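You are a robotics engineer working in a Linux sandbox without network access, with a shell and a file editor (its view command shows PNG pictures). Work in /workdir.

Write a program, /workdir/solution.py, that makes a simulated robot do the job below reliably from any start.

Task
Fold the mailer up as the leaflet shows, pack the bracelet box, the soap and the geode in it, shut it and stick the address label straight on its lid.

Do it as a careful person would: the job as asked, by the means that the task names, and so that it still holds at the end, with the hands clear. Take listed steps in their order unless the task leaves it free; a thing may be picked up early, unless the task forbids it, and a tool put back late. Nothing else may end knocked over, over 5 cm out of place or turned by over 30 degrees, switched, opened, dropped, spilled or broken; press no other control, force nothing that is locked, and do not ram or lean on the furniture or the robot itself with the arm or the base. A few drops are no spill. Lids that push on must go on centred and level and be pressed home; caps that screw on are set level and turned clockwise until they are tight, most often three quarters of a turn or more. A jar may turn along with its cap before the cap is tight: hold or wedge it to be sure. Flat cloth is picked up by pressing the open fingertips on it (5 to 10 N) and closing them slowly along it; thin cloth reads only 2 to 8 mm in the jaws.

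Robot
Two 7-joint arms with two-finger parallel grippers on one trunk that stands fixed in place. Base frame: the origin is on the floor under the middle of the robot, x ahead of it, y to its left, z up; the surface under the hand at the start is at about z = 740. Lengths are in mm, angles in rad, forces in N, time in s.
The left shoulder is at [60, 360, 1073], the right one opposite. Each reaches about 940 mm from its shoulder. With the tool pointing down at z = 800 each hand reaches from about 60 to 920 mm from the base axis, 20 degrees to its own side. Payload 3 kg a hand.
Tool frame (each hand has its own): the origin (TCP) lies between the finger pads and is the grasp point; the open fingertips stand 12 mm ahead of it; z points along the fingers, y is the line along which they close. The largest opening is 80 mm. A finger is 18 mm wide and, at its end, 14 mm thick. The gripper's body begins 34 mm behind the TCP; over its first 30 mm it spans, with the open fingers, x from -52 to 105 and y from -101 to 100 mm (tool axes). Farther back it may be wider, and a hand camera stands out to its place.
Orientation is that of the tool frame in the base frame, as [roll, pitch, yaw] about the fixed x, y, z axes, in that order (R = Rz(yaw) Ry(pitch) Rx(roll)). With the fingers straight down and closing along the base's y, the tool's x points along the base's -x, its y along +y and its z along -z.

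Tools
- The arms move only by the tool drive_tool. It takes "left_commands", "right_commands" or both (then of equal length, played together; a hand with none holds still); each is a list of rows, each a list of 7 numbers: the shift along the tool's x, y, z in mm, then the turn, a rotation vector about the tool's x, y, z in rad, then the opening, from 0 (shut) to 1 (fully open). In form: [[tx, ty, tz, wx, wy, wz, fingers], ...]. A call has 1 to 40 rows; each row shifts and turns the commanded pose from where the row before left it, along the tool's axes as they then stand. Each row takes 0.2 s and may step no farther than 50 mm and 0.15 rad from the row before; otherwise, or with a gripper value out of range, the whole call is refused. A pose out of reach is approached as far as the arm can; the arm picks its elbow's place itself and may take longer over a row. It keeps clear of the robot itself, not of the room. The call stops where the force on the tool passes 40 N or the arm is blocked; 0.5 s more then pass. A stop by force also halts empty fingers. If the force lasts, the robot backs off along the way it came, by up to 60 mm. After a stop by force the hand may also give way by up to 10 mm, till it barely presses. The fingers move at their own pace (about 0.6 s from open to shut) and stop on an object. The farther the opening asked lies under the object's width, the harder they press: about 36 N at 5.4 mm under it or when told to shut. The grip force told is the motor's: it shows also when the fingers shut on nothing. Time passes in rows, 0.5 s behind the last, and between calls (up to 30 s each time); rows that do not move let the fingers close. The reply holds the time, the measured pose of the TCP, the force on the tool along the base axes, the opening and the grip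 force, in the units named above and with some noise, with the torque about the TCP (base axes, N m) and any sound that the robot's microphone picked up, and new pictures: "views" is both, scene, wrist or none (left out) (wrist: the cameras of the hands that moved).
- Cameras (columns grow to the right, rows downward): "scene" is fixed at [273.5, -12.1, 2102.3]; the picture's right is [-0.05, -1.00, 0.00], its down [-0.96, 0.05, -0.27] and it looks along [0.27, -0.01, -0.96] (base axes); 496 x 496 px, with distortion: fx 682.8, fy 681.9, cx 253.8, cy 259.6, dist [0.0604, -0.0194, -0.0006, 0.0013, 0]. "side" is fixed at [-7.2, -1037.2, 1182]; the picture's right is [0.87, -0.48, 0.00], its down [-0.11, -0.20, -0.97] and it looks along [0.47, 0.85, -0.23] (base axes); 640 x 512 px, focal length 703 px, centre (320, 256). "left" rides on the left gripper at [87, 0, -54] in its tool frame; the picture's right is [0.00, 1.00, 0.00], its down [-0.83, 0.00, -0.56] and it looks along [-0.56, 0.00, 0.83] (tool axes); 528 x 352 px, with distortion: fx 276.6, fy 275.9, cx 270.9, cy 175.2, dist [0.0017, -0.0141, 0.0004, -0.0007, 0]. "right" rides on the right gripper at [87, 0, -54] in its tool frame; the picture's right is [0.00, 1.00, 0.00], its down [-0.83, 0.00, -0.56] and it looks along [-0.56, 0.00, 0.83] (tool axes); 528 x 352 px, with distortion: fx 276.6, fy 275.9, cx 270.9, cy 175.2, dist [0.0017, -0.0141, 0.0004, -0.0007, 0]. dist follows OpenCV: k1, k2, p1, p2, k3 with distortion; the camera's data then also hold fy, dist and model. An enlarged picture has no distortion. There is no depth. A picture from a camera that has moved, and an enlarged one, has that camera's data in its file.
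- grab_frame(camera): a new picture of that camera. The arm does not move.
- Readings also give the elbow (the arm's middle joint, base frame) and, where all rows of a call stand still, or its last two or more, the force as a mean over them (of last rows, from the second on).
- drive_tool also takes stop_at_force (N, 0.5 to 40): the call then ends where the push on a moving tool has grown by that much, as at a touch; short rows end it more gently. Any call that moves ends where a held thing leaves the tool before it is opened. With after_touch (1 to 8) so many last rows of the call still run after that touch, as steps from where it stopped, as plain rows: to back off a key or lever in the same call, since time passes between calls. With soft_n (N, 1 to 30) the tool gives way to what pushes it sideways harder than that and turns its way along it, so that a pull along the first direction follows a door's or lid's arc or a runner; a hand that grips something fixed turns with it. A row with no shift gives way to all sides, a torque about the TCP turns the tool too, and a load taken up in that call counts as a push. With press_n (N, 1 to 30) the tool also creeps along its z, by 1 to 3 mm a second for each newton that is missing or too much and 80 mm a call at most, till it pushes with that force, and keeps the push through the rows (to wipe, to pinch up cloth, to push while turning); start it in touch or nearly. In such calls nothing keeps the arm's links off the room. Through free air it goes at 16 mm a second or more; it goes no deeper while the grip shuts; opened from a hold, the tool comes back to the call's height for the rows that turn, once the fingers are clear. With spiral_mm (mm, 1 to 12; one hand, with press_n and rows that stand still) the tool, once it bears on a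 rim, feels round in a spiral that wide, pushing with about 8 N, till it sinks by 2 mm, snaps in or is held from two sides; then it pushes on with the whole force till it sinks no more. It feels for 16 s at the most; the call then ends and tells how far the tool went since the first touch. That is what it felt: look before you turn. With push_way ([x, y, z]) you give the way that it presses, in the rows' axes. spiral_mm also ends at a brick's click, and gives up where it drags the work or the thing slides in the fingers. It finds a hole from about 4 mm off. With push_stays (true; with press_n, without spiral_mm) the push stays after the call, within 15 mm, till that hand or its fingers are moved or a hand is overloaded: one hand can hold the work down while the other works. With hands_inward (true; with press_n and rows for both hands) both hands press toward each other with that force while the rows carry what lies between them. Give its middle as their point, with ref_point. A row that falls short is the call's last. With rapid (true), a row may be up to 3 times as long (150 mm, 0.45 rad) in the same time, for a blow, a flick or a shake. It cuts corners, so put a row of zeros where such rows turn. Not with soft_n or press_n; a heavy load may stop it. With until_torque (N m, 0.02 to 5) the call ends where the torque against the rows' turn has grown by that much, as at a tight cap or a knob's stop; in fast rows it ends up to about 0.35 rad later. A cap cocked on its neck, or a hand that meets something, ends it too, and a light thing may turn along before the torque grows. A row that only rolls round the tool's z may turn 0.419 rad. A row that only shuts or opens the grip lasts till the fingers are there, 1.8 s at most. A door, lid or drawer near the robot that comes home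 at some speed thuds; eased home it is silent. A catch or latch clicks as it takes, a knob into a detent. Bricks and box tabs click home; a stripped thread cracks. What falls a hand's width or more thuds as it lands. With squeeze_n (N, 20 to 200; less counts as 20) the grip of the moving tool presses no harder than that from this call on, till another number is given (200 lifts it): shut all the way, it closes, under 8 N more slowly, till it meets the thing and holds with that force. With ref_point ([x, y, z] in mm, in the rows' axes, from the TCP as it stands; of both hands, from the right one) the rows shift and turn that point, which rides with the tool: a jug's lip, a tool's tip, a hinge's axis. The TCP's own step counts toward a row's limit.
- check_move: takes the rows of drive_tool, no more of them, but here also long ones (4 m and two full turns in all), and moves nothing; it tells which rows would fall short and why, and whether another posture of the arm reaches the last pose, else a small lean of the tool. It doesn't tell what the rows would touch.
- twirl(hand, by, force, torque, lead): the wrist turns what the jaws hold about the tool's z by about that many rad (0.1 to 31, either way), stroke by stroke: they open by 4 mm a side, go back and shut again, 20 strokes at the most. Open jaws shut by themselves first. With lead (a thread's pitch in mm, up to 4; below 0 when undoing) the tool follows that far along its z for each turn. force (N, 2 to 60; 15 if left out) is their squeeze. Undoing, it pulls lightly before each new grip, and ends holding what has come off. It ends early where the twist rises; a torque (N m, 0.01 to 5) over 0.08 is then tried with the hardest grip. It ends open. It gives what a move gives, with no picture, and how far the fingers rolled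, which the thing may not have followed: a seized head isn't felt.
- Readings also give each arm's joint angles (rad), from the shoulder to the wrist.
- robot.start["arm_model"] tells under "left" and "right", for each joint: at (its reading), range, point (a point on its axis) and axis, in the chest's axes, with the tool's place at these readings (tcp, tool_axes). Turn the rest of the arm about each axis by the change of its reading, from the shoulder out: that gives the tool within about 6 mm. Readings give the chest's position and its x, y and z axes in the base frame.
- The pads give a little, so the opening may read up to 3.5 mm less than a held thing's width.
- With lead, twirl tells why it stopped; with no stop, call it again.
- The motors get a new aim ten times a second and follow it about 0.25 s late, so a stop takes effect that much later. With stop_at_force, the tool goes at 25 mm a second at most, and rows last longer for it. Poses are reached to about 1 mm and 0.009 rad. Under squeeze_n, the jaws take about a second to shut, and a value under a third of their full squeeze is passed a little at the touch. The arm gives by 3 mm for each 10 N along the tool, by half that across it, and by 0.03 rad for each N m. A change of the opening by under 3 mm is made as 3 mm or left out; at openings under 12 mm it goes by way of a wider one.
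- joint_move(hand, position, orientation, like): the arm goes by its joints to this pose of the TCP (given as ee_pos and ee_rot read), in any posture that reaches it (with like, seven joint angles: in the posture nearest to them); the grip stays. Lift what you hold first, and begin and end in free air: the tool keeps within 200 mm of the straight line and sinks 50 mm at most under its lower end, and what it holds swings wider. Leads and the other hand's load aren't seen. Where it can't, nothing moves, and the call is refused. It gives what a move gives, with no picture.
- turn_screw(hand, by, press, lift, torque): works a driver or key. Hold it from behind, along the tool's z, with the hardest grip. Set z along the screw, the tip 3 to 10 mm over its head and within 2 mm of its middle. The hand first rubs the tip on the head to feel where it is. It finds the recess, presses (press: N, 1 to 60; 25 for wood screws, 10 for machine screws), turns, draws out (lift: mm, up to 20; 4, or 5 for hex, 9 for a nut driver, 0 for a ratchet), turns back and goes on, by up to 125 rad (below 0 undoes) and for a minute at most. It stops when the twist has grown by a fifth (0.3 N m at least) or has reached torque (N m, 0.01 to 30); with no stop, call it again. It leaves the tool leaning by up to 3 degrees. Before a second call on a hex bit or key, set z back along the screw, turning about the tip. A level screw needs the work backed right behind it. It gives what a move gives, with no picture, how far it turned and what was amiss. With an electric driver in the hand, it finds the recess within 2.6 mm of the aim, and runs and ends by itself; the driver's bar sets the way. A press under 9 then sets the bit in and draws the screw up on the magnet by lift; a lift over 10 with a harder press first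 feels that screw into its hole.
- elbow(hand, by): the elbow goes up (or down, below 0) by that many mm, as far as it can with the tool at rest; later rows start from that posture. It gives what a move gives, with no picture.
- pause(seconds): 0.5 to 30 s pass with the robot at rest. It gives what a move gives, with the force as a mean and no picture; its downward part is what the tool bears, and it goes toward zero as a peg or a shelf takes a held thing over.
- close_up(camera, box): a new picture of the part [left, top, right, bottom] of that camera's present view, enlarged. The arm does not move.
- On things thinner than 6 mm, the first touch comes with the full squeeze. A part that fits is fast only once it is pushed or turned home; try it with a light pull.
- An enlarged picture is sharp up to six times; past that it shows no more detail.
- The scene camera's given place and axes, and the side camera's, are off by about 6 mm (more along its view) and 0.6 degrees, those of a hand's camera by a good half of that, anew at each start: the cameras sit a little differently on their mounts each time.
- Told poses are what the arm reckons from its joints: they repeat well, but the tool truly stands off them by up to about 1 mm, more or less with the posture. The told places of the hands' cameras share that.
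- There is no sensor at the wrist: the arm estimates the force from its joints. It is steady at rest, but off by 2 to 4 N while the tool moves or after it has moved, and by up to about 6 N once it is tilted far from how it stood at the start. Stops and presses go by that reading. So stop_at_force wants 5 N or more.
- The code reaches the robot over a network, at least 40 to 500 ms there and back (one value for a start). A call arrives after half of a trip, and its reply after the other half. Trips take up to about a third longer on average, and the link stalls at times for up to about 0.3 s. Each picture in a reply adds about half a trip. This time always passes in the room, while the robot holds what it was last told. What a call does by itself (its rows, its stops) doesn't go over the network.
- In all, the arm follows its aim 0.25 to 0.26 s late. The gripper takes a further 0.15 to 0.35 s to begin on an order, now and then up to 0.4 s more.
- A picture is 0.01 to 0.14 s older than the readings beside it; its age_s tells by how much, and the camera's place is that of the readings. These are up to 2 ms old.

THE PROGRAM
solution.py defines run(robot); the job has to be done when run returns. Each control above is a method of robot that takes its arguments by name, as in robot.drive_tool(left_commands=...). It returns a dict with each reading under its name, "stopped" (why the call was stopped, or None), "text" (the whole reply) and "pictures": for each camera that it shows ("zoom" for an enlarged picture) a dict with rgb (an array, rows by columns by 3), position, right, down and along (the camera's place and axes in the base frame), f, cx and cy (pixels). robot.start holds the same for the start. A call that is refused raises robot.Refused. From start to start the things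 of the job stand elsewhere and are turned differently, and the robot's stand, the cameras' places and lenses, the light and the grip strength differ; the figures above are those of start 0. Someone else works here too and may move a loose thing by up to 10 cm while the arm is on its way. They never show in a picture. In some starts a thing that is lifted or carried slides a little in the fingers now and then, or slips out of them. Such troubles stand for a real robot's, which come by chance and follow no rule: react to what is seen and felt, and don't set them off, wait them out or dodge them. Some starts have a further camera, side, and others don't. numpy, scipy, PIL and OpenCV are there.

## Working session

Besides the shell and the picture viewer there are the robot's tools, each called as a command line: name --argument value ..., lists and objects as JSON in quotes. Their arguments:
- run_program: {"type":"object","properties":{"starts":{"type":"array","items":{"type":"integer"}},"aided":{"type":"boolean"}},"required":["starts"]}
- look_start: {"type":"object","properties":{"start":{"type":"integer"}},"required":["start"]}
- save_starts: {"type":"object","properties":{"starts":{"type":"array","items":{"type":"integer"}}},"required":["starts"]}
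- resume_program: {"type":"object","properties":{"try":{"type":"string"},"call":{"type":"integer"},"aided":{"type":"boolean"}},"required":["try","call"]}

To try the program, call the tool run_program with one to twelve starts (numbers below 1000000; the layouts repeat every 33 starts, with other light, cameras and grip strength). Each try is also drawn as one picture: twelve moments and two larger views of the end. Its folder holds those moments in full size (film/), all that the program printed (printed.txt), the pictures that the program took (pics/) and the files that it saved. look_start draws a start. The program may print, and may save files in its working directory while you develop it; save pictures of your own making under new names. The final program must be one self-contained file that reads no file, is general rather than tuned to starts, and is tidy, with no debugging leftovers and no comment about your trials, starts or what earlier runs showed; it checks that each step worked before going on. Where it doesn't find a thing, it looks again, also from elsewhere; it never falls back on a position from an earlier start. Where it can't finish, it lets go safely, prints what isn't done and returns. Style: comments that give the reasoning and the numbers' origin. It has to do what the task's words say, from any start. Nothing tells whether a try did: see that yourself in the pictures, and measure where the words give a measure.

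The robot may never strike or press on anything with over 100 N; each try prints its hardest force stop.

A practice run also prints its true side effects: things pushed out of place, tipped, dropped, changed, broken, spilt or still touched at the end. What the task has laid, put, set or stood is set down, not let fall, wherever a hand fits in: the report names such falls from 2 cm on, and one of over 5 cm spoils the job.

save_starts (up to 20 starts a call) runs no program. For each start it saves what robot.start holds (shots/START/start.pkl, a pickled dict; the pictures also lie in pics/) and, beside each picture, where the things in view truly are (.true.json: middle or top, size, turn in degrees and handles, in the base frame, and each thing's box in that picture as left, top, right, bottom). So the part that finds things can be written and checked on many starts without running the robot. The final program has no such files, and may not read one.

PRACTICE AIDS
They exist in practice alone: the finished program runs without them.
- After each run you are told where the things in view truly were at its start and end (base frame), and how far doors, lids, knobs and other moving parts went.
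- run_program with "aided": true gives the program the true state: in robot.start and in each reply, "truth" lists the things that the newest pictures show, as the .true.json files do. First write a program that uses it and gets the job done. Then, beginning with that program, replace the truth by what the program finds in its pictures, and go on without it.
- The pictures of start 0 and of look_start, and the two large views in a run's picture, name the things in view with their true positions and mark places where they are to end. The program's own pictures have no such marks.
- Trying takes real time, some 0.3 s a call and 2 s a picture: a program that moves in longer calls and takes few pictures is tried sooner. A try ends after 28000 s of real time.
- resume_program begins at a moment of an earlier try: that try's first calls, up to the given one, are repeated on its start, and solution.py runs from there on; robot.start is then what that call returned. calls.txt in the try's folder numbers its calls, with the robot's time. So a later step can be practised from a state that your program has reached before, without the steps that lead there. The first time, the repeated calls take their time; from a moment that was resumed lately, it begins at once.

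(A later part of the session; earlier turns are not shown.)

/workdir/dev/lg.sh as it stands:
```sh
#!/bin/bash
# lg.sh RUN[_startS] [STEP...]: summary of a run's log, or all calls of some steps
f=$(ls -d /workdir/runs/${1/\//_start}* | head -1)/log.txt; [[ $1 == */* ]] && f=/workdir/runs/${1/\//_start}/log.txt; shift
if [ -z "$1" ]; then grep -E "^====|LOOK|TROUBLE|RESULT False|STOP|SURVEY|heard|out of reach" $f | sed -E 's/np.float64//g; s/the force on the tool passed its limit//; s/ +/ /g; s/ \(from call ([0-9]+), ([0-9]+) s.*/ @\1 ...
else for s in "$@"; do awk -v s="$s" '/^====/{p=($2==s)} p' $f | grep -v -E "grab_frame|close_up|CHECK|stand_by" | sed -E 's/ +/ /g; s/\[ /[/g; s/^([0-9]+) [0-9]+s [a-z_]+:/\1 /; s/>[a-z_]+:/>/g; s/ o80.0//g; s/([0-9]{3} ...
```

```bash
cd /workdir && W=190 dev/lg.sh 102/18 7 | head -50; cat src/c_motion.py | sed -n 130,452p
```

```text
==== 7 fold the right ears (from call 268, 488 s, real 453 s)
270 1715>1711>1591 travel 13 |l [475 307 783.1] F[0 0 -1] o79.7 e-113f
271 1715>1711>1591 travel joint_move |l [476 308 783.] F[0 0 -2] o79.7 e-107f
272 1715>1711>1591 travel joint_move |l [476 308 782.3] F[-1 -2 -1] o79.7 e-66f
274 1715>1711>1591 travel 15 |l [605 320 1064.1] F[-1 -1 -1] o79.7 e-1f
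275 1715>1711>1591 travel joint_move |l [605 320 1063.9] F[-1 -1 0] o79.7 e-1f
277 1715>1711>1591 travel 14 |l [476 308 782.6] F[-2 -1 0] o79.7 e-90f
278 1715>1711>1591 travel joint_move |l [476 308 782.5] F[-1 -1 0] o79.7 e-95f
279 1715>1711>1591 travel 1 |l [476 308 782.9] F[-1 -1 0] o79.7
280 1715>1711>1591 travel joint_move |l [477 308 782.7] F[-1 -1 0] o79.7 e-102f
281 1715>1711>1592 land 3 |l [475 308 759.4] F[-2 -2 -1] o79.7
282 1715>1711>1592 land 12 |l [475 308 754.6] F[0 -2 35] o79.9 e-141f
284 1718>1727 travel 17 |r [566 -30.1 778.5] F[-2 1 -1] o0.0 e3
285 1718>1728 move 3 |r [568 -4.6 780.9] F[0 1 -2] o0.0
286 1718>1730 move 22 |r [495 58.6 778.3] F[-1 0 0] o0.0 e-89
287 1718>1731 pause pause |l [475 308 754.6] F[0 -2 35] o79.7 e-141f |r [495 58.4 778.4] F[-1 0 0] o0.0 e-89
288 1718>1733 move 10 |r [506 5.1 791.8] F[-3 2 -1] o0.0 e4
289 1718>1734 move 8 |r [506 -35.3 851.4] F[-2 2 0] o0.0 e-0
 LOOK x=476 y=131 yaw=-90 F=80 B=66 L=-17 T=18 rbe=84 [0.3s 0.99]
295 1718>1740 travel 33 |r [417 1.5 825.9] F[-1 0 0] o71.6 e-85
296 1718>1741 move 6 |r [418 2.7 785.2] F[-1 2 -1] o71.6 e-118
297 1718>1742 grip 1 |r [418 2.6 785.6] F[-3 0 2] o2.7
298 1718>1746 move 27 |r [441 71.8 788.3] F[-1 0 3] o2.4 e-30
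299 1718>1747 pause pause |l [475 308 754.6] F[-1 -1 35] o79.7 e-142f |r [441 71.9 788.3] F[0 -1 3] o2.4 e-30
300 1718>1749 move 12 |r [456 39.6 789.3] F[1 0 3] o2.7 e-65
301 1718>1750 grip 1 |r [455 40. 789.4] F[-1 2 0] o29.7
302 1718>1751 move 5 |r [455 40.2 808.8] F[-2 2 0] o29.7 right hand out of reach, approached as far as the arm can: row 3 (row 3: the arm would meet the other arm; short by 7.0 mm and 0.0 ra
 TROUBLE a hand did not reach its place
303 2124 withdraw pause |l [475 308 754.6] F[0 -1 35] o79.7 e-142f |r [455 40.2 808.7] F[-2 2 0] o29.7 e-62
304 2124 withdraw 1 |r [455 40.7 809.2] F[-3 1 -1] o69.7
305 2124 withdraw 11 |r [455 40.6 809.2] F[-3 1 -1] o69.7 e-64 right hand out of reach, approached as far as the arm can: row 1 (row 1: the arm would meet the other arm; short by 5.0 mm and 
306 2124 withdraw joint_move |l [475 308 755 ] F[-3 -1 4] o79.7 e-142f
307 2124 withdraw joint_move |l [475 308 755.2] F[-3 -2 0] o79.7 e-91f
308 2124 withdraw joint_move |r [456 40.9 808.8] F[-2 0 0] o69.7 e-52
309 2124 withdraw joint_move |r [455 40.4 808.9] F[0 0 0] o69.7 e-12
310 2124 withdraw joint_move |r [455 40.2 808.4] F[-2 1 0] o69.7 e27
311 2124 withdraw joint_move |r [455 40.4 808 ] F[-1 2 -1] o69.7 e65
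312 2124 withdraw joint_move |r [455 41.1 807.9] F[-3 2 -1] o69.7 e113
313 2124 withdraw joint_move |r [455 40.9 808 ] F[-2 1 0] o69.7 e170
314 2124 withdraw 11 |l [475 309 808.5] F[-2 -1 -1] o79.7 e-93f
315 2124 withdraw 12 |r [452 40.4 862.3] F[-3 0 0] o69.7 e162
 LOOK x=476 y=132 yaw=-90 F=80 B=66 L=-17 T=18 rbe=86(+4.8) rfe=85 [0.4s 0.99]
332 1715>1711>1591 travel 13 |l [476 309 782.9] F[-1 -1 -2] o79.7 e94
333 1715>1711>1592 land 3 |l [476 310 759.1] F[-2 -2 -1] o79.7
334 1715>1711>1592 land 12 |l [476 310 755.1] F[-3 1 36] o79.7 e98
335 1720>1601>1598 move 4 |l [476 310 755.8] F[-2 -2 0] o79.7
336 1720>1602 move 3 |l [476 310 781.2] F[-1 -1 0] o79.7
 RESULT True
        """A point on each joint's axis, and the axes, at these joint angles."""
        model = self.robot.start['arm_model'][hand]
        M, points, axes = pose(self.readings['chest position'], np.transpose(self.readings['chest axes'])), [], []
        for point, axis, at, angle in zip(model['point'], model['axis'], model['at'], angles):
            points.append(apply(M, point))
            axes.append(M[:3, :3] @ axis)
            R = rotation(np.degrees(angle - at) * np.array(axis))
            M = M @ pose(point - R @ point, R)
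        return np.array(points), np.array(axes)

    def other_arm(self, hand):
        """Balls round the other hand and its forearm, from the wrist (fifth joint) to the elbow, with the room that the robot keeps."""
        other = opposite(hand)
        points = self.joints(other, self.readings[other + '_joint angles'])[0]
        return np.vstack([self.balls(other), np.c_[np.linspace(points[4], points[3], 6), np.full(6, 80.)]])

    def take_posture(self, hand, angles, P=None):
        """Goes by the joints to the posture nearest to these angles that has the tool at P, or where it is."""
        P = self.pose(hand) if P is None else P
        with suppress(self.robot.Refused):          # a better posture is a help, not a need
            self.note(self.robot.joint_move(hand=hand, like=[float(angle) for angle in angles], position=P[:3, 3].tolist(),
                                            orientation=Rotation.from_matrix(P[:3, :3]).as_euler('xyz').tolist()))
        self.aim[hand] = self.pose(hand)

    def elbow_out(self, hand, angles=None):
        """How far the elbow stands outward of the upright plane through shoulder and hand."""
        elbow = self.joints(hand, self.readings[hand + '_joint angles'] if angles is None else angles)[0][3, :2]
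        return (elbow - SHOULDER[hand]) @ unit(bearing(self.pose(hand)[:2, 3] - SHOULDER[hand]) + 90 * OUTWARD[hand])

    def swing_elbow(self, hand, out):
        """Swings an elbow to `out`, or as far toward it as the joints allow, with the tool at rest."""
        low, high = np.transpose(self.robot.start['arm_model'][hand]['range'])

        def miss(angles):
            return abs(self.elbow_out(hand, angles) - out)

        def play(angles):
            return min((angles - low).min(), (high - angles).min(), .1)
        postures = [np.array(self.readings[hand + '_joint angles'])]
        while miss(postures[-1]) > 10 and len(postures) < 60:
            points, axes = self.joints(hand, postures[-1])
            idle = .05 * np.linalg.svd(np.c_[axes, np.cross(points, axes) / 500].T)[2][-1]        # leaves the tool in place
            angles = min(postures[-1] + idle, postures[-1] - idle, key=miss)
            if miss(angles) >= miss(postures[-1]) or play(angles) < play(postures[-1]):
                break
            postures.append(angles)
        for angles in postures[:0:-10][::-1]:       # in short moves, so that the tool strays by a few mm only
            self.take_posture(hand, angles)

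    def is_wound(self, hand):
        """The first and third joint wind up against each other as the upper arm passes upright, and so does the wrist."""
        _, _, upper_arm, _, forearm, _, _ = self.readings[hand + '_joint angles']
        return abs(upper_arm) > 1.3 or abs(forearm) > 1.7

    def straighten(self, hand):
        """Puts an arm in free air back into its plain posture, so that it works alike whatever went before.

        Wound far, it unwinds without swinging the hand only where the upper arm is upright again."""
        P, wound = self.aim[hand], self.is_wound(hand)
        if wound:
            self.go({hand: rest_pose(hand)})
        angles = self.readings[hand + '_joint angles']
        if wound or abs(angles[2]) > .2:
            self.take_posture(hand, [angles[0] + angles[2], 0, 0, angles[3], 0, 1, angles[6]])
        if wound:
            self.go({hand: P})

    def free_joints(self, hand):
        """Gets an arm out of a posture in which its joints' limits bar all ways: up as best it can, then by the joints."""
        high = raised(self.aim[hand], TABLE + 380 - self.aim[hand][2, 3])
        for track in islice(self.routes(hand, high, self.jaws[hand], self.other_arm(hand)), 1):
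            with suppress(Trouble):
                self.play({hand: track}, stop_at_force=15)
        self.aim[hand] = self.pose(hand)
        if self.room.gaps(self.balls(hand)) > 100:          # a move by the joints may sink by 50 mm
            self.take_posture(hand, [0, 0, 0, 2.1, 0, 1, -.7], raised(rest_pose(hand), 70))

    def note(self, reply):
        self.readings.update(reply)
        return reply

    def pause(self, seconds):
        self.note(self.robot.pause(seconds=seconds))

    def rows(self, tracks, indices):
        """The robot's commands that lead from the present aim through these entries (pose, opening) of the tracks."""
        commands = {}
        for hand, track in tracks.items():
            A, commands[hand + '_commands'] = self.aim[hand], []
            for P, opening in (track[min(index, len(track) - 1)] for index in indices):
                row = *A[:3, :3].T @ (P[:3, 3] - A[:3, 3]), *turn_between(A, P), opening / 80
                commands[hand + '_commands'].append([float(c) for c in row])
                A = P
        return commands

    def play(self, tracks, **options):
        """Drives along the tracks, one entry a row. Returns whether a held thing left the fingers."""
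        length = max(map(len, tracks.values()))
        for first in range(0, length, 40):
            indices = range(first, min(first + 40, length))
            reply = self.note(self.robot.drive_tool(**self.rows(tracks, indices), **options))
            for hand, track in tracks.items():
                self.aim[hand], self.jaws[hand] = track[min(indices[-1], len(track) - 1)]
            short = 'out of reach' in reply['text'] and max(np.linalg.norm(self.give(hand)) for hand in tracks) > 12
            if reply['stopped'] or short:
                if 'held thing' in (reply['stopped'] or ''):
                    self.aim.update({hand: self.pose(hand) for hand in tracks})
                    return True
                self.aim = {hand: self.pose(hand) for hand in HANDS}        # a stop slackens both arms
                blow = re.search(r'row (\d+) \((\w+) hand\): the force', reply['stopped'] or '')
                if blow and blow[2] not in tracks:
                    raise Jolt(first + int(blow[1]) - 1)
                raise Knock(reply['stopped']) if reply['stopped'] else Trouble('a hand did not reach its place')
        return False

    def can_play(self, tracks):
        length = max(map(len, tracks.values()))
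        indices = np.linspace(length - 1, 0, min(length, 12), endpoint=False).astype(int)[::-1]
        return 'fall short' not in self.robot.check_move(**self.rows(tracks, indices))['text']

    def move(self, paths, step=10., jaws=None, jolts=2, **options):
        """Straight through the given poses, `step` mm a row, the hands keeping pace with each other.

        If the other hand holds the box and is jolted, it presses again and the move goes on."""
        paths = {hand: path if isinstance(path, list) else [path] for hand, path in paths.items()}
        jaws = {**self.jaws, **(jaws or {})}
        tracks = {hand: [] for hand in paths}
        at = dict(self.aim)
        for index in range(max(map(len, paths.values()))):
            to = {hand: path[min(index, len(path) - 1)] for hand, path in paths.items()}
            count = int(np.ceil(max(max(np.linalg.norm(to[hand][:3, 3] - at[hand][:3, 3]) / step,
                                        np.linalg.norm(turn_between(at[hand], to[hand])) / .1, 1) for hand in paths)))
            for hand in paths:
                A, shift, turn = at[hand], to[hand][:3, 3] - at[hand][:3, 3], np.degrees(turn_between(at[hand], to[hand]))
                tracks[hand] += [(pose(A[:3, 3] + t * shift, A[:3, :3] @ rotation(t * turn)), jaws[hand])
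                                 for t in np.arange(1, count + 1) / count]
            at = to
        holding = {hand: self.aim[hand] for hand in HANDS if hand not in paths}
        try:
            let_slip = self.play(tracks, **options)
        except Jolt as jolt:
            if not jolts:
                raise
            self.move(holding, 1.2, jolts=0)
            rest = {hand: [P for P, _ in track[max(jolt.row - 1, 0):]] for hand, track in tracks.items()}
            return self.move(rest, step, jaws, jolts - 1, **options)
        if let_slip:
            # Card that slides out from between the fingers ends a call as a dropped thing does.
            if any(self.load[hand] is not None for hand in paths):
                raise Trouble('the thing slipped out of the fingers')
            self.move(at, step, jaws, jolts, **options)

    def grip(self, hand, opening, **options):
        self.move({hand: self.aim[hand]}, jaws={hand: opening}, **options)

    def land(self, places, depth):
        """Comes down on the places, slowly at the end since the arm stops late, and aims `depth` below them.

        An arm that aims straight down also pushes away from its shoulder, with a third of the force. That is all
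        the friction there is between card and table, so the aim is drawn toward the shoulder to cancel it."""
        self.move({hand: raised(P, 4.5) for hand, P in places.items()}, 8)
        aims = {**self.aim, **{hand: moved(P, depth * np.r_[.3 * unit(bearing(SHOULDER[hand] - P[:2, 3])), -1])
                               for hand, P in places.items()}}
        try:
            self.move({hand: aims[hand] for hand in places}, 1.2 if depth < 3 else 1.5)
        except Knock:       # the table is so hard that even this touch can trip the force stop
            self.move(aims, 1.2)

    def feel(self, places):
        """Touches down on the places and returns by how much each lies higher than thought."""
        self.land(places, 2.5)
        for _ in range(2):
            short = {hand: raised(self.aim[hand], -1.5) for hand in places if self.give(hand)[2] < 1.2}
            if short:
                self.move(short, 1.5)
        return {hand: self.pose(hand)[2, 3] - P[2, 3] for hand, P in places.items()}

    def routes(self, hand, goal, opening, other=None):
        """Tracks to the goal that keep clear of the room and of the balls `other`: the roomy ones first, shortest first."""
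        start, before = self.aim[hand], self.jaws[hand]

        def gaps(track):
            balls = np.array([balls_at(P, jaws, self.load[hand]) for P, jaws in track])
            return np.minimum(self.room.gaps(balls), 1e3 if other is None else gaps_between(balls, other))

        def leg(A, B, jaws):
            track = [(P, jaws) for P in blend(hand, A, B)] if A is not B else []
            return track, gaps(track) if track else []

        def doors(P):
            """Ways out of a tight place: none, back along the fingers, up, and out to the hand's own side."""
            shifts = [-70 * P[:3, 2]] + [[0, OUTWARD[hand] * y, z] for y, z in ((0, 40), (0, 100), (0, 180), (0, 270), (120, 20), (140, 140))]
            return [P] + [moved(P, shift) for shift in shifts if P[2, 3] + shift[2] < TABLE + 400]

        balls = balls_at(goal, opening)
        if (balls[:, 2] - balls[:, 3]).min() < TABLE or other is not None and gaps_between(balls, other) < 2:
            return
        ends = gaps([(start, before), (goal, opening)])
        ways = [(A, B, out, into) for ins in [[(B, leg(B, goal, opening)) for B in doors(goal)]]
                for A, out in ((A, leg(start, A, before)) for A in doors(start)) for B, into in ins]
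        tight = []
        for A, B, out, into in sorted(ways, key=lambda way: 12 * len(way[2][0] + way[3][0]) + np.linalg.norm((way[0] - way[1])[:3, 3])):
            legs = out, leg(A, B, opening), into
            track, found = [row for part in legs for row in part[0]], np.concatenate([part[1] for part in legs])
            # 25 mm are kept where possible; near its ends the way may be as tight as they are.
            need = np.repeat([min(25, ends[0] - 3), 25, min(25, ends[1] - 3)], [len(part[0]) for part in legs])
            index = np.arange(len(track))
            slack = (found - np.minimum.reduce([need, ends[0] - 3 + 3 * index, ends[1] - 3 + 3 * index[::-1]])).min()
            # A stop takes 0.25 s to act: 12 mm a row keeps a blow small; three times that only far from everything.
            near = ndimage.minimum_filter1d(found, 5) < 55
            track = [row for k, row in enumerate(track) if near[k] or k % 3 == 2 or k >= len(track) - 2]
            if slack >= 0:
                yield track
            elif found.min() >= min(2, ends.min() - 3):
                tight.append((slack, track))
        yield from (track for _, track in sorted(tight, key=lambda way: -way[0]))

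    def travel(self, goals, jaws=None, elbows=0.):
        """Takes the hands through free air to their goals, with the elbows at least so far out if they can be.

        Each forearm bulges by 130 mm on its inner side. Where the hands work close together, the elbows
        have to stand out, so that the bulges face the chest and not each other."""
        self.go(goals, jaws, elbows)
        for hand in goals:
            if self.elbow_out(hand) < elbows - 50 and self.is_wound(hand):
                self.straighten(hand)
                self.arrive({hand: [(goals[hand], self.jaws[hand])]}, elbows)

    def go(self, goals, jaws=None, elbows=0.):
        """Moves both hands together if their ways keep apart, else one after the other."""
        jaws = {**self.jaws, **(jaws or {})}
        if len(goals) == 2:
            tracks = {hand: next(self.routes(hand, goals[hand], jaws[hand]), None) for hand in HANDS}
            if all(tracks.values()):
                length = max(map(len, tracks.values()))
                apart = gaps_between(*(np.array([balls_at(*tracks[hand][min(index, len(tracks[hand]) - 1)], self.load[hand])
                                                 for index in range(length)]) for hand in HANDS))
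                if apart[-1] > 2 and apart.min() > min(45, apart[0] - 3, apart[-1] - 3) and self.can_play(tracks):
                    return self.arrive(tracks, elbows)

        def way(hand):
            routes = islice(self.routes(hand, goals[hand], jaws[hand], self.other_arm(hand)), 10)
            return next((track for track in routes if self.can_play({hand: track})), None)
        for hand in sorted(goals, key=lambda hand: -gaps_between(balls_at(goals[hand], jaws[hand]), self.other_arm(hand))):
            track = way(hand)
            if track is None:
                self.free_joints(hand)
                track = way(hand)
            if track is None:
                raise Trouble(f'no clear way for the {hand} hand')
            self.arrive({hand: track}, elbows)

    def arrive(self, tracks, elbows):
        """Plays the tracks, then counts on from where the hands truly are, so that the arm's standing error drops out."""
        try:
            slipped = self.play(tracks, **({'stop_at_force': 15} if self.wary else {}))
        except Knock:
            self.wary = True
            raise
        self.wary = False
        if slipped:
            raise Trouble('the thing slipped out of the fingers')
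        for hand in tracks:
            if self.elbow_out(hand) < elbows - 50:
                self.swing_elbow(hand, elbows)
        for attempt in range(3):
            self.aim.update({hand: self.pose(hand) for hand in tracks})
            off = {hand: max(np.linalg.norm(self.aim[hand][:3, 3] - track[-1][0][:3, 3]),
                             200 * np.linalg.norm(turn_between(self.aim[hand], track[-1][0]))) for hand, track in tracks.items()}
            if max(off.values()) < 5:
                return
            if max(off.values()) > 60 or attempt == 2:
                raise Trouble(f'the {max(off, key=off.get)} hand did not reach its place')
            self.move({hand: track[-1][0] for hand, track in tracks.items()}, 8)

    def withdraw(self):
        """Lets go of any card and draws the hands back along their fingers, last the one that holds the box down."""
        self.pause(.5)
        self.aim = {hand: self.pose(hand) for hand in HANDS}
        goals = {hand: raised(self.aim[hand] @ pose([0, 0, -45]), 10) for hand in HANDS if self.room.gaps(self.balls(hand)) < 30}
        waiting = sorted(goals, key=lambda hand: self.readings[hand + '_force'][2])
        for hand in 2 * waiting:        # an arm that is blocked by the other gets a second turn
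            if hand not in goals:
                continue
            try:
                if self.load[hand] is None and 1 < self.opening(hand) < 40:
                    self.grip(hand, self.opening(hand) + 40)
                self.move({hand: goals[hand]}, 5)
                del goals[hand]
            except Trouble:
                for either in HANDS:
                    if self.elbow_out(either) < ELBOWS_OUT:
                        self.swing_elbow(either, ELBOWS_OUT)


def rest_pose(hand):
    """Over everything on the table, 545 mm before the shoulder, where the upper arm stands upright."""
    return tip([605, OUTWARD[hand] * 320, TABLE + 310], down(OUTWARD[hand] * 140))


def opposite(hand):
    return HANDS[hand == 'left']


def reach_left(hand, P):
    """How much farther the arm could stretch at this pose.

    Its wrist gets 720 mm from the shoulder and lies 207 mm behind the tool's origin, 88 mm off the tool's axis."""
    arm = P[:3, 3] - 207 * P[:3, 2] - [*SHOULDER[hand], 1073]
    return 720 - np.hypot(arm @ P[:3, 2], np.linalg.norm(np.cross(arm, P[:3, 2])) - 88)


def camera_pose(hand, target, side, elevation, distance):
    """The tool pose whose camera looks at the target from the bearing `side`, or as nearly so as the arm allows."""
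    eye = np.asarray(target) + distance * np.r_[cos(elevation) * unit(side), sin(elevation)]
    eye[0] = max(eye[0], 300)                       # in front of the chest
    arm = eye[:2] - SHOULDER[hand]
    eye[:2] -= arm * max(0, 1 - 650 / np.linalg.norm(arm))
    side, elevation = bearing(eye - target), bearing([np.linalg.norm((eye - target)[:2]), eye[2] - target[2]])
    R = down(side, side, 56 - elevation)            # the camera looks 34 degrees off the fingers' line
    return pose(eye - R @ [87, 0, -54], R)
```

```bash
cd /workdir && sed -n 500,600p src/e_steps.py; grep -n "def hold\b" -A22 src/e_steps.py
```

```text
        both([by_edge(0, 3)], 2)
        for s in SIDE:                  # the tips are where the fingers stopped
            give = arms.give(HAND_ON[s]) @ M[:3, 0] * s
            shift[HAND_ON[s]] += s * M[:3, 0] * np.clip(give - 3 - .5 * attempt, -2.5, 1.5)
        self.expect({SIDE[s] + name: angle for s in SIDE for name, angle in (('outer', 33.), ('top', 10.), ('inner', 4.))})
        both([by_edge(angle, 3) for angle in (0, 2, 5, 9, 14, 19)])
        arms.pause(1)
        both([by_edge(14, 3), by_edge(9, 3), by_edge(6, -8), (222, 8)])
        both([(222, 1)], 1.5)
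        both([(211, 1)], 2)
        both([by_side(angle) for angle in (4, 7, 11, 15, 20, 25, 30, 36, 42, 48, 54, 61, 68, 75)], 15)
        arms.pause(3)
        both([by_side(angle) for angle in (65, 55, 45, 38)] + [(215, 62), (230, 80)], 15)
        self.look()
        return all(self.flap_height(s) > 50 for s in SIDE)

    def flap_height(self, s):
        return past_flap_tip(*(self.angle(SIDE[s] + name) for name in FLAP), 0, 0)[1]

    def draw_ears(self, s):
        """Presses a fingertip on the top corner of each ear on one side and draws the two together.

        That stands front and back wall square, which they don't by themselves, and holds the box."""
        arms, M, hand = self.arms, self.frame(), HAND_ON[s]
        frames = panel_frames({**self.room.mailer, 'x': 0., 'y': 0., 'yaw': 0.})
        back, front = (apply(frames[SIDE[s] + name], [s * EAR_CORNER[0], t * EAR_CORNER[1], CARD / 2]) for t, name in EARS.items())
        u, v, z = (back + front) / 2 - [0, 0, TABLE]
        start = np.array([v, z, np.clip(back[1] - front[1] - 14, 44, 80)])
        square = np.array([0, 55, 44])                  # the corners of square walls lie 55 high and 59 apart
        self.hold(hand, M @ on_side(s, abs(u), v, z), 5, start[2], elbow=ROLLING_ELBOWS)
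        pressed = arms.aim[hand][:3, 3] - (M @ on_side(s, abs(u), v, z))[:3, 3]
        for share in (.25, .5, .75, 1):
            v, z, opening = start + share * (square - start)
            arms.move({hand: moved(M @ on_side(s, abs(u), v, z), (1 + share) * pressed)}, 1.5, {hand: opening})
        self.expect({'front': 86., 'back': 86.})

    def roll_over(self, s, v):
        """Stands a side wall up and folds its inner wall down over the ears, ending with the jaws astride both."""
        arms, M, hand = self.arms, self.frame(), HAND_ON[s]
        folds = [self.angle(SIDE[s] + name) for name in FLAP]

        def flap(*folds, lean=20):
            return M @ beside_flap(s, *past_flap_tip(*folds, lean), lean, v=v)
        if sum(folds[1:]) < 70:
            # Under a low flap the hand leans less, or its outer finger would meet the table.
            entry = flap(folds[0] - 6, *folds[1:], 18, lean=ramp(self.flap_height(s), 35, 0, 65, 15))
            arms.travel({hand: moved(entry, s * 30 * M[:3, 0])}, elbows=ROLLING_ELBOWS)
            arms.move({hand: entry})
            arms.move({hand: [flap(*point) for point in (
                (35, 10, 4, 18), (45, 13, 5, 18), (53, 16, 6, 18), (60, 18, 6, 18), (68, 20, 7, 17), (75, 22, 7, 17), (83, 24, 8, 16),
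                (90, 26, 8, 16), (91, 33, 10, 15), (91, 42, 13, 15), (91, 47, 15, 14), (91, 53, 20, 14)) if point[0] > folds[0]]}, 12)
        else:                           # it was rolled before and has sprung open
            over = M @ beside_flap(s, 48, 70, 24, v=v)
            arms.travel({hand: over @ pose([0, 0, -60])}, elbows=ROLLING_ELBOWS)
            arms.move({hand: over}, 6)
        self.expect_wall(s)
        # As the jaws narrow, the outer finger comes in beside the wall and the inner one folds the flap down.
        for opening in (60., 48., 38.):
            arms.move({hand: M @ beside_flap(s, 48, 70, 24, opening, v)}, 5, {hand: opening})
        if arms.opening(hand) > 45:
            raise Trouble(f'the {SIDE[s]}flap is wedged between the fingers')
        arms.move({hand: [M @ beside_flap(s, u, z, lean, 38, v) for u, z, lean in ((45, 55, 12), (44, 40, 0), (44, 18, 0))]}, 4)

    def expect_wall(self, s):
        names = [SIDE[s] + name for name in FLAP]
        self.expect(dict.fromkeys(names, 90.))
        self.others.append({**self.room.mailer, **dict(zip(names, (52., 46., 58.)))})       # rolled and sprung open

    def roll_side(self, s):
        """One hand holds the box; the other rolls a side wall and presses its tabs into their slots."""
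        arms, M, hand, v = self.arms, self.frame(), HAND_ON[s], -8

        def astride(u, z):
            return M @ tip([s * u, v, z], down(-90))
        self.stand_by(**{hand: SIDE_VIEW})
        second = self.side_stands(-s)
        if second:
            self.hold(opposite(hand), M @ on_side(-s, 89, -28, WALL_TOP), 10, 0., elbow=ROLLING_ELBOWS)
        else:
            self.draw_ears(-s)          # the wall's top only passes the ears of square walls
        if self.side_stands(s):         # from an earlier try; not being home, it may have sprung open meanwhile
            self.expect_wall(s)
            self.look([hand], held=True)
        if self.side_stands(s):
            arms.travel({hand: astride(80, 95)}, {hand: 50.}, ROLLING_ELBOWS)
            self.expect_wall(s)
            arms.move({hand: astride(80, 18)}, 4, stop_at_force=TOUCH)
        else:
            self.roll_over(s, v)
        self.ease(opposite(hand), 3 if second else -1.5)        # the jaws centre the box, which would jolt a hand that pressed on it
        arms.move({hand: astride(84, 18)}, 8, {hand: 26.})
        palm, home = astride(89.5, WALL_TOP - PALM), False
        for _ in range(5):
            # The tabs scrape over the base on their way to the slots. That takes a firm squeeze, or several.
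            arms.move({hand: astride(89.5, 18)}, 8, {hand: 0.}, squeeze_n=75)
            arms.pause(.5)
            if arms.opening(hand) < 11:         # outer wall, ear and inner wall are 10 mm together
                arms.grip(hand, 0., squeeze_n=20)
                arms.land({hand: palm}, 9)      # the fingers drag the tabs into the slots' mouths ...
                arms.grip(hand, 13.5)
                arms.move({hand: raised(arms.aim[hand], -2)}, 1)        # ... and the palm presses them home
314:    def hold(self, hand, place, depth, opening=80., pull=0., elbow=0.):
315-        """Presses the mailer on the table with about 2.3 N for each mm of depth, and pulls along v with 2 N for each mm.
316-
317-        The table's friction bears only 9 N, so the pull takes up half of the push that is to come."""
318-        self.arms.travel({hand: raised(place, 28)}, {hand: opening}, elbow)
319-        self.arms.land({hand: place}, depth)
320-        if pull:
321-            self.arms.move({hand: moved(self.arms.aim[hand], pull * self.frame()[:3, 1])}, 1.5)
322-
323-    def ease(self, hand, dz):
324-        """Aims a hand that presses at where it stands, `dz` higher."""
325-        self.arms.move({hand: raised(moved(self.arms.aim[hand], self.arms.give(hand)), dz)}, 4)
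326-
327-    def let_go(self, hand):
328-        self.ease(hand, 1)
329-        self.arms.move({hand: raised(self.arms.aim[hand], 26)})
330-
331-    def lift_edge(self, hand, crease, way, length, attempt):
332-        """No finger gets under flat card. So one presses on the cut edge and carries it up by friction,
333-        along the panel's own arc, to 46 degrees. The panel then stays some 20 degrees up."""
334-        arms, M = self.arms, self.frame()
335-
336-        def at(angle, push):
```

```bash
cd /workdir && W=170 dev/lg.sh 102/12 10 11 | grep -v joint_move | head -90
```

```text
==== 10 roll the right wall (from call 372, 770 s, real 747 s)
376 1852>1802>1591 travel 10 |l [507 128 838.9] F[-1 1 0] e10
380 1852>1802>1592 land 3 |l [508 128 816.2] F[1 1 -1]
381 1852>1802>1592 land 7 |l [507 129 811.9] F[0 0 12] e94
382 1852>1806 move 3 |l [506 129 811.1] F[0 0 17] o70.4
383 1852>1806 move 3 |l [504 129 810 ] F[2 0 18] o60.8
384 1852>1806 move 3 |l [502 129 808.2] F[2 1 20] o51.8
385 1852>1806 move 3 |l [501 129 806.7] F[5 1 20] o43.4
387 1861>1819 travel 21 |r [495 -245 779 ] F[0 -2 1] e1
391 1861>1820 move 3 |r [495 -215 780.6] F[1 -5 2] o79.7
392 1861>1821 move 22 |r [493 -68.2 809.9] F[2 -3 3] e101
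393 1861>1831 move 3 |r [493 -59.5 804.5] F[-1 -2 3] o62.3
394 1861>1831 move 2 |r [493 -53.7 806.3] F[1 -2 2] o47.7
395 1861>1831 move 2 |r [493 -49.5 808.2] F[0 -4 0] o37.8
396 1861>1834 move 12 |r [493 -42.7 770.4] F[0 -1 4] o37.8 e23
397 1862>1598 move 3 |l [500 129 807.6] F[-1 3 6] o43.1
398 1863 move 1 |r [493 -49.8 769.6] F[0 2 1] o26.4
399 1867 move 1 |r [493 -56.7 772.1] F[0 -2 4] o9.0 STOP stopped in row 1 (left hand): the force on the tool passed its limit at 40 N (the readings
400 1867 move 5 |l [501 129 808.9] F[-3 0 13] o42.8
401 1867 move 1 |r [493 -56.4 772 ] F[-3 -5 6] o9.0
402 1868 pause pause |l [501 129 808.8] F[-1 0 12] o42.8 e95 |r [493 -56.4 772 ] F[-3 -5 6] o9.0 e22
403 1870 grip 1 |r [493 -56.3 772 ] F[-3 -6 9] o9.3
404 1871 land 1 |r [493 -56.3 772 ] F[-3 -5 6] o9.3
405 1871 land 10 |r [494 -56.4 768.3] F[-2 -6 28] o9.3 e21 heard: click, click
406 1872 grip 1 |r [494 -56.4 768.4] F[0 0 0] o13.3
407 1873 move 2 |r [494 -54.7 767.1] F[-2 -4 28] o13.3
408 1875 move 4 |r [494 -55.3 769 ] F[0 -1 0] o13.3
409 1879 grip 1 |r [494 -55.2 768.8] F[0 0 0]
410 1880 move 8 |r [494 -55.6 846.3] F[0 -1 -1] e17
411 1881>1601>1598 move 2 |l [500 128 810.1] F[-2 3 4] o45.0
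412 1881>1602 move 3 |l [501 128 834.5] F[0 1 -2] o45.0
 LOOK x=506 y=38(+1.9) yaw=-92 F=89 B=86 L=-22 T=16 lbe=82 lfe=84 lo=24 lt=10(+2.7) li=-1 rbe=82 rfe=83(-6.3) ro=89 rt=90(+2.6) ri=90 [2.7s 0.99]
 RESULT True
==== 11 roll the left wall (from call 420, 853 s, real 832 s)
424 1850>1591 travel 11 |r [476 -52. 840 ] F[0 -1 1] o8.1 e25
427 1850>1592 land 3 |r [475 -52.1 817.2] F[0 -1 0] o0.0
428 1850>1592 land 10 |r [474 -52.7 813.5] F[-2 0 27] o0.0 e98
430 1861>1819 travel 18 |l [505 324 771.1] F[-2 0 1] e3
434 1861>1820 move 4 |l [505 293 769.4] F[0 2 1]
435 1861>1821 move 22 |l [500 141 809.4] F[1 4 3] o79.7 e117
436 1861>1831 move 3 |l [500 131 803.1] F[-1 2 2] o62.3
437 1861>1831 move 2 |l [500 126 805.4] F[-1 1 1] o47.7
438 1861>1831 move 1 |l [499 121 807.2] F[1 2 1] o38.1
439 1861>1834 move 12 |l [499 115 769.7] F[1 0 2] o38.1 e37
440 1862>1598 move 4 |r [474 -52.8 816.2] F[1 0 -2] o0.0
441 1863 move 1 |l [500 122 769.5] F[0 1 0] o24.8
442 1867 move 1 |l [501 127 770.2] F[0 -1 2] o9.3
443 1868 pause pause |l [501 128 770.2] F[-3 0 9] o9.3 e35 |r [474 -52.7 816.4] F[1 0 -2] o0.0 e97
444 1870 grip 1 |l [500 128 770.2] F[0 0 2] o9.3
445 1871 land 1 |l [500 128 770.2] F[0 0 0] o9.3
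446 1871 land 10 |l [501 128 767.7] F[-3 3 26] o9.3 e34 heard: click, click
447 1872 grip 1 |l [500 128 767.6] F[0 0 0] o13.3
448 1873 move 2 |l [501 126 766.6] F[-4 1 26] o13.3
449 1875 move 4 |l [500 127 768.6] F[0 1 -2] o13.3
450 1879 grip 1 |l [500 127 768.7] F[0 1 -2]
451 1880 move 8 |l [500 127 845.4] F[0 0 -2] e26
452 1881>1601>1598 move 1 |r [474 -52.8 817.3] F[1 1 -2] o0.0
453 1881>1602 move 3 |r [474 -53.3 842.9] F[1 0 -2] o0.0
 LOOK x=507 y=40(+1.7) yaw=-91 F=90 B=89 L=-21 T=16 lbe=80 lfe=86(-3.5) lo=91 lt=47(-42.6) li=58(-31.9) rbe=83 rfe=83 ro=89 rt=90 ri=90 [2.0s 0.98]
 RESULT False
465 1850>1591 travel 12 |r [476 -50.6 840.5] F[0 -1 0] o0.0 e22
468 1850>1592 land 3 |r [477 -50.1 817.1] F[0 -1 1] o0.0
469 1850>1592 land 10 |r [476 -50.7 813.4] F[-4 -1 26] o0.0 e95
471 1861>1826 travel 14 |l [501 166 853.5] F[-1 1 0] e23
475 1861>1827 move 11 |l [501 141 798.5] F[0 1 1] e116
476 1861>1831 move 2 |l [500 133 802.9] F[0 2 -1] o62.0
477 1861>1831 move 2 |l [501 127 804.9] F[-1 2 0] o48.0
478 1861>1831 move 2 |l [500 122 807.4] F[-1 2 -1] o38.1
479 1861>1834 move 12 |l [500 116 768.8] F[0 1 0] o38.1 e13
480 1862>1598 move 4 |r [476 -51.3 815.9] F[0 0 -1] o0.0
481 1863 move 1 |l [501 123 769.1] F[-1 -1 0] o26.0
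482 1867 move 1 |l [501 129 769.1] F[-1 0 2] o9.3
483 1868 pause pause |l [501 129 769.1] F[-1 0 1] o9.3 e12 |r [476 -51.2 815.9] F[0 0 -1] o0.0 e96
484 1870 grip 1 |l [501 129 769 ] F[-1 0 1] o9.6
485 1871 land 1 |l [501 129 769.9] F[-1 0 0] o9.6
486 1871 land 10 |l [501 128 766.8] F[0 0 1] o9.6 e11 STOP stopped in row 10 (left hand): the force on the tool passed its limit at 40 N (the reading
487 1871 land 9 |l [501 128 766.8] F[-2 1 21] o9.6 e12 |r [475 -50.5 816.4] F[0 0 0] o0.0 e94
488 1872 grip 1 |l [501 128 766.9] F[0 1 0] o13.6
489 1873 move 2 |l [501 128 766.7] F[-3 1 25] o13.6
490 1875 move 4 |l [501 129 769.8] F[0 1 -1] o13.6
491 1879 grip 1 |l [501 129 769.7] F[0 1 -1]
492 1880 move 8 |l [501 129 846.9] F[-1 1 -2] e9
493 1881>1601>1598 move 1 |r [475 -50.3 817.4] F[0 0 0] o0.0
494 1881>1602 move 3 |r [475 -50.5 842.2] F[1 0 -2] o0.0
 LOOK x=507 y=40(+1.4) yaw=-92 F=89 B=89 L=-21 T=16 lbe=79 lfe=86(-3.4) lo=90 lt=90 li=90 rbe=83 rfe=83 ro=89 rt=90 ri=90 [1.5s 0.98]
 RESULT True
```

run_program --starts '[33,34,35,36,38,41,43,44,46,48,49,52]' --aided true

```text
start 33: the program ran to its end; ended at 1300 s after 723 calls; force stops 0; side effects: none; picture: runs/103_start33/film.png
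truly, at the start (base frame, mm): mailer middle [581.0, -15.0, 741.0], turned -92.0 degrees; bracelet box middle [807.0, 230.0, 749.0], turned -89.0 degrees; mailer inside top [585.0, -15.0, 743.0], turned -92.0 degrees; soap middle [740.0, 326.0, 749.0], turned 148.0 degrees; geode middle [561.0, 294.0, 749.0], turned -91.0 degrees; address label middle [613.0, -336.0, 815.0], turned -92.0 degrees; mailer right wall top middle [576.0, -170.0, 741.0], turned to 0.0 degrees (shut 90.0, open 0.0); mailer right back ear middle [659.0, -131.0, 741.0], turned to 0.0 degrees (shut 90.0, open 0.0); mailer right inner wall middle [575.0, -202.0, 741.0], turned to 0.0 degrees (shut 90.0, open 0.0); mailer right outer wall middle [577.0, -138.0, 741.0], turned to -0.0 degrees (shut 90.0, open 0.0); label feeder middle [673.0, -338.0, 777.0], turned -92.0 degrees; mailer right lid wing middle [743.0, -124.0, 741.0], turned to 0.0 degrees (shut 90.0, open 0.0); mailer right front ear middle [496.0, -126.0, 741.0], turned to -0.0 degrees (shut 90.0, open 0.0); mailer back wall middle [665.0, -18.0, 741.0], turned to -0.0 degrees (shut 90.0, open 0.0); mailer lid middle [746.0, -20.0, 741.0], turned to -0.0 degrees (shut 90.0, open 0.0); mailer front wall middle [499.0, -12.0, 741.0], turned to 0.0 degrees (shut 90.0, open 0.0)
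truly, at the end (base frame, mm): mailer middle [596.0, 63.0, 741.0], turned -89.0 degrees; bracelet box middle [594.0, 107.0, 752.0], turned -88.0 degrees; mailer inside top [600.0, 63.0, 743.0], turned -89.0 degrees; soap middle [625.0, 42.0, 752.0], turned 1.0 degrees; geode middle [576.0, 39.0, 752.0], turned 167.0 degrees; address label middle [597.0, 51.0, 799.0], turned -88.0 degrees; mailer left wall top middle [595.0, 153.0, 799.0], turned to 90.8 degrees (shut 90.0, open 0.0); mailer right wall top middle [598.0, -28.0, 800.0], turned to 89.9 degrees (shut 90.0, open 0.0); mailer left front ear middle [565.0, 152.0, 769.0], turned to 89.5 degrees (shut 90.0, open 0.0); mailer left lid wing middle [596.0, 145.0, 776.0], turned to 89.0 degrees (shut 90.0, open 0.0); mailer right front ear middle [567.0, -28.0, 769.0], turned to 89.5 degrees (shut 90.0, open 0.0); mailer left outer wall middle [595.0, 156.0, 771.0], turned to 89.5 degrees (shut 90.0, open 0.0); mailer right lid wing middle [598.0, -20.0, 776.0], turned to 88.9 degrees (shut 90.0, open 0.0); mailer right outer wall middle [598.0, -31.0, 771.0], turned to 89.5 degrees (shut 90.0, open 0.0); mailer left inner wall middle [595.0, 149.0, 771.0], turned to 88.5 degrees (shut 90.0, open 0.0); mailer right inner wall middle [597.0, -24.0, 771.0], turned to 89.4 degrees (shut 90.0, open 0.0)
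truly, parts that move: mailer right wall top turns from 90 (shut) to 0 (open) degrees: 0 at the start, -0.3 to 99.1 on the way, 89.9 at the end; mailer right back ear turns from 90 (shut) to 0 (open) degrees: 0 at the start, 0 to 139.9 on the way, 89.5 at the end; mailer right inner wall turns from 90 (shut) to 0 (open) degrees: 0 at the start, 0 to 105.6 on the way, 89.4 at the end; mailer right outer wall turns from 90 (shut) to 0 (open) degrees: -0 at the start, -0 to 90.4 on the way, 89.5 at the end; mailer right lid wing turns from 90 (shut) to 0 (open) degrees: 0 at the start, 0 to 152 on the way, 88.9 at the end; mailer right front ear turns from 90 (shut) to 0 (open) degrees: -0 at the start, -7.6 to 141.2 on the way, 89.5 at the end; mailer back wall turns from 90 (shut) to 0 (open) degrees: -0 at the start, -0 to 133.5 on the way, 91.1 at the end; mailer lid turns from 90 (shut) to 0 (open) degrees: -0 at the start, -41 to 91.5 on the way, 91.4 at the end
ALL DONE
723 calls, 1299 s, real 1346 s

start 34: the program ran to its end; ended at 1239 s after 715 calls; force stops 0; side effects: none; picture: runs/103_start34/film.png
truly, at the start (base frame, mm): mailer middle [531.0, 26.0, 741.0], turned -97.0 degrees; bracelet box middle [527.0, 280.0, 751.0], turned 149.0 degrees; mailer inside top [535.0, 26.0, 743.0], turned -97.0 degrees; soap middle [760.0, 242.0, 749.0], turned 47.0 degrees; geode middle [527.0, 407.0, 749.0], turned -61.0 degrees; address label middle [671.0, -230.0, 815.0], turned -121.0 degrees; label feeder middle [722.0, -260.0, 777.0], turned -121.0 degrees; mailer left inner wall middle [553.0, 212.0, 741.0], turned to -0.0 degrees (shut 90.0, open 0.0); mailer right back ear middle [599.0, -96.0, 741.0], turned to 0.0 degrees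 (shut 90.0, open 0.0); mailer right lid wing middle [683.0, -96.0, 741.0], turned to 0.0 degrees (shut 90.0, open 0.0); mailer left wall top middle [549.0, 180.0, 742.0], turned to -0.0 degrees (shut 90.0, open 0.0); mailer right inner wall middle [509.0, -159.0, 741.0], turned to 0.0 degrees (shut 90.0, open 0.0); mailer right wall top middle [513.0, -128.0, 741.0], turned to 0.0 degrees (shut 90.0, open 0.0); mailer right outer wall middle [516.0, -95.0, 741.0], turned to 0.0 degrees (shut 90.0, open 0.0); mailer left front ear middle [463.0, 149.0, 741.0], turned to -0.0 degrees (shut 90.0, open 0.0); mailer left outer wall middle [545.0, 148.0, 742.0], turned to 0.0 degrees (shut 90.0, open 0.0)
truly, at the end (base frame, mm): mailer middle [535.0, 86.0, 741.0], turned -90.0 degrees; bracelet box middle [536.0, 128.0, 752.0], turned 90.0 degrees; mailer inside top [539.0, 86.0, 743.0], turned -90.0 degrees; soap middle [564.0, 63.0, 752.0], turned 0.0 degrees; geode middle [518.0, 60.0, 752.0], turned 167.0 degrees; address label middle [537.0, 74.0, 799.0], turned -89.0 degrees; mailer right wall top middle [535.0, -5.0, 800.0], turned to 88.4 degrees (shut 90.0, open 0.0); mailer left wall top middle [535.0, 176.0, 799.0], turned to 92.6 degrees (shut 90.0, open 0.0); mailer right front ear middle [505.0, -5.0, 769.0], turned to 89.5 degrees (shut 90.0, open 0.0); mailer right lid wing middle [536.0, 3.0, 776.0], turned to 88.9 degrees (shut 90.0, open 0.0); mailer right outer wall middle [535.0, -8.0, 771.0], turned to 89.5 degrees (shut 90.0, open 0.0); mailer right inner wall middle [535.0, -1.0, 771.0], turned to 90.9 degrees (shut 90.0, open 0.0); mailer left front ear middle [504.0, 176.0, 769.0], turned to 89.5 degrees (shut 90.0, open 0.0); mailer left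 lid wing middle [536.0, 168.0, 776.0], turned to 88.9 degrees (shut 90.0, open 0.0); mailer left outer wall middle [535.0, 179.0, 771.0], turned to 89.5 degrees (shut 90.0, open 0.0); mailer left inner wall middle [535.0, 172.0, 771.0], turned to 86.7 degrees (shut 90.0, open 0.0)
truly, parts that move: mailer left inner wall turns from 90 (shut) to 0 (open) degrees: -0 at the start, -0 to 107.5 on the way, 86.7 at the end; mailer right back ear turns from 90 (shut) to 0 (open) degrees: 0 at the start, 0 to 140.4 on the way, 89.5 at the end; mailer right lid wing turns from 90 (shut) to 0 (open) degrees: 0 at the start, 0 to 151.5 on the way, 88.9 at the end; mailer left wall top turns from 90 (shut) to 0 (open) degrees: -0 at the start, -0.4 to 98.3 on the way, 92.6 at the end; mailer right inner wall turns from 90 (shut) to 0 (open) degrees: 0 at the start, 0 to 109.7 on the way, 90.9 at the end; mailer right wall top turns from 90 (shut) to 0 (open) degrees: 0 at the start, -0.3 to 99.1 on the way, 88.4 at the end; mailer right outer wall turns from 90 (shut) to 0 (open) degrees: 0 at the start, 0 to 90.4 on the way, 89.5 at the end; mailer left front ear turns from 90 (shut) to 0 (open) degrees: -0 at the start, -5.8 to 140.3 on the way, 89.5 at the end
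turn the box: a hand did not reach its place
ALL DONE
715 calls, 1238 s, real 1321 s

start 35: the program ran to its end; ended at 1405 s after 745 calls; force stops 1, the hardest at 40 N; side effects: none; picture: runs/103_start35/film.png
truly, at the start (base frame, mm): mailer middle [621.0, 59.0, 741.0], turned -60.0 degrees; bracelet box middle [624.0, 415.0, 749.0], turned -35.0 degrees; mailer inside top [624.0, 61.0, 743.0], turned -60.0 degrees; soap middle [863.0, 346.0, 749.0], turned 44.0 degrees; geode middle [730.0, 368.0, 749.0], turned -172.0 degrees; address label middle [732.0, -326.0, 815.0], turned -60.0 degrees; mailer right inner wall middle [714.0, -103.0, 741.0], turned to 0.0 degrees (shut 90.0, open 0.0); mailer right wall top middle [698.0, -75.0, 741.0], turned to 0.0 degrees (shut 90.0, open 0.0); mailer right front ear middle [606.0, -80.0, 741.0], turned to -0.0 degrees (shut 90.0, open 0.0); mailer right outer wall middle [682.0, -47.0, 741.0], turned to -0.0 degrees (shut 90.0, open 0.0); mailer left inner wall middle [528.0, 221.0, 741.0], turned to 0.0 degrees (shut 90.0, open 0.0); mailer left wall top middle [544.0, 193.0, 741.0], turned to 0.0 degrees (shut 90.0, open 0.0); mailer right back ear middle [748.0, 1.0, 741.0], turned to 0.0 degrees (shut 90.0, open 0.0); label feeder middle [784.0, -296.0, 777.0], turned -60.0 degrees; mailer left back ear middle [635.0, 198.0, 741.0], turned to 0.0 degrees (shut 90.0, open 0.0); mailer left outer wall middle [560.0, 165.0, 741.0], turned to -0.0 degrees (shut 90.0, open 0.0)
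truly, at the end (base frame, mm): mailer middle [579.0, 12.0, 741.0], turned -89.0 degrees; bracelet box middle [581.0, 54.0, 752.0], turned -90.0 degrees; mailer inside top [583.0, 12.0, 743.0], turned -89.0 degrees; soap middle [609.0, -9.0, 752.0], turned 1.0 degrees; geode middle [560.0, -15.0, 752.0], turned -160.0 degrees; address label middle [582.0, 0.0, 799.0], turned -90.0 degrees; mailer left wall top middle [578.0, 102.0, 800.0], turned to 90.3 degrees (shut 90.0, open 0.0); mailer right wall top middle [581.0, -78.0, 799.0], turned to 90.7 degrees (shut 90.0, open 0.0); mailer left lid wing middle [579.0, 94.0, 776.0], turned to 88.9 degrees (shut 90.0, open 0.0); mailer left front ear middle [547.0, 101.0, 769.0], turned to 89.5 degrees (shut 90.0, open 0.0); mailer right front ear middle [550.0, -79.0, 769.0], turned to 89.5 degrees (shut 90.0, open 0.0); mailer right lid wing middle [581.0, -71.0, 776.0], turned to 88.9 degrees (shut 90.0, open 0.0); mailer left outer wall middle [578.0, 105.0, 771.0], turned to 89.5 degrees (shut 90.0, open 0.0); mailer right outer wall middle [581.0, -82.0, 771.0], turned to 89.5 degrees (shut 90.0, open 0.0); mailer left inner wall middle [578.0, 98.0, 771.0], turned to 89.0 degrees (shut 90.0, open 0.0); mailer right inner wall middle [581.0, -75.0, 771.0], turned to 88.6 degrees (shut 90.0, open 0.0)
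truly, parts that move: mailer right inner wall turns from 90 (shut) to 0 (open) degrees: 0 at the start, 0 to 110.5 on the way, 88.6 at the end; mailer right wall top turns from 90 (shut) to 0 (open) degrees: 0 at the start, -0.3 to 99 on the way, 90.7 at the end; mailer right front ear turns from 90 (shut) to 0 (open) degrees: -0 at the start, -7.2 to 141.4 on the way, 89.5 at the end; mailer right outer wall turns from 90 (shut) to 0 (open) degrees: -0 at the start, -0.6 to 90.4 on the way, 89.5 at the end; mailer left inner wall turns from 90 (shut) to 0 (open) degrees: 0 at the start, 0 to 107.8 on the way, 89 at the end; mailer left wall top turns from 90 (shut) to 0 (open) degrees: 0 at the start, -0.3 to 98.4 on the way, 90.3 at the end; mailer right back ear turns from 90 (shut) to 0 (open) degrees: 0 at the start, 0 to 141 on the way, 89.5 at the end; mailer left back ear turns from 90 (shut) to 0 (open) degrees: 0 at the start, 0 to 140.4 on the way, 89.5 at the end
roll the right wall: not right yet
ALL DONE
745 calls, 1404 s, real 1449 s

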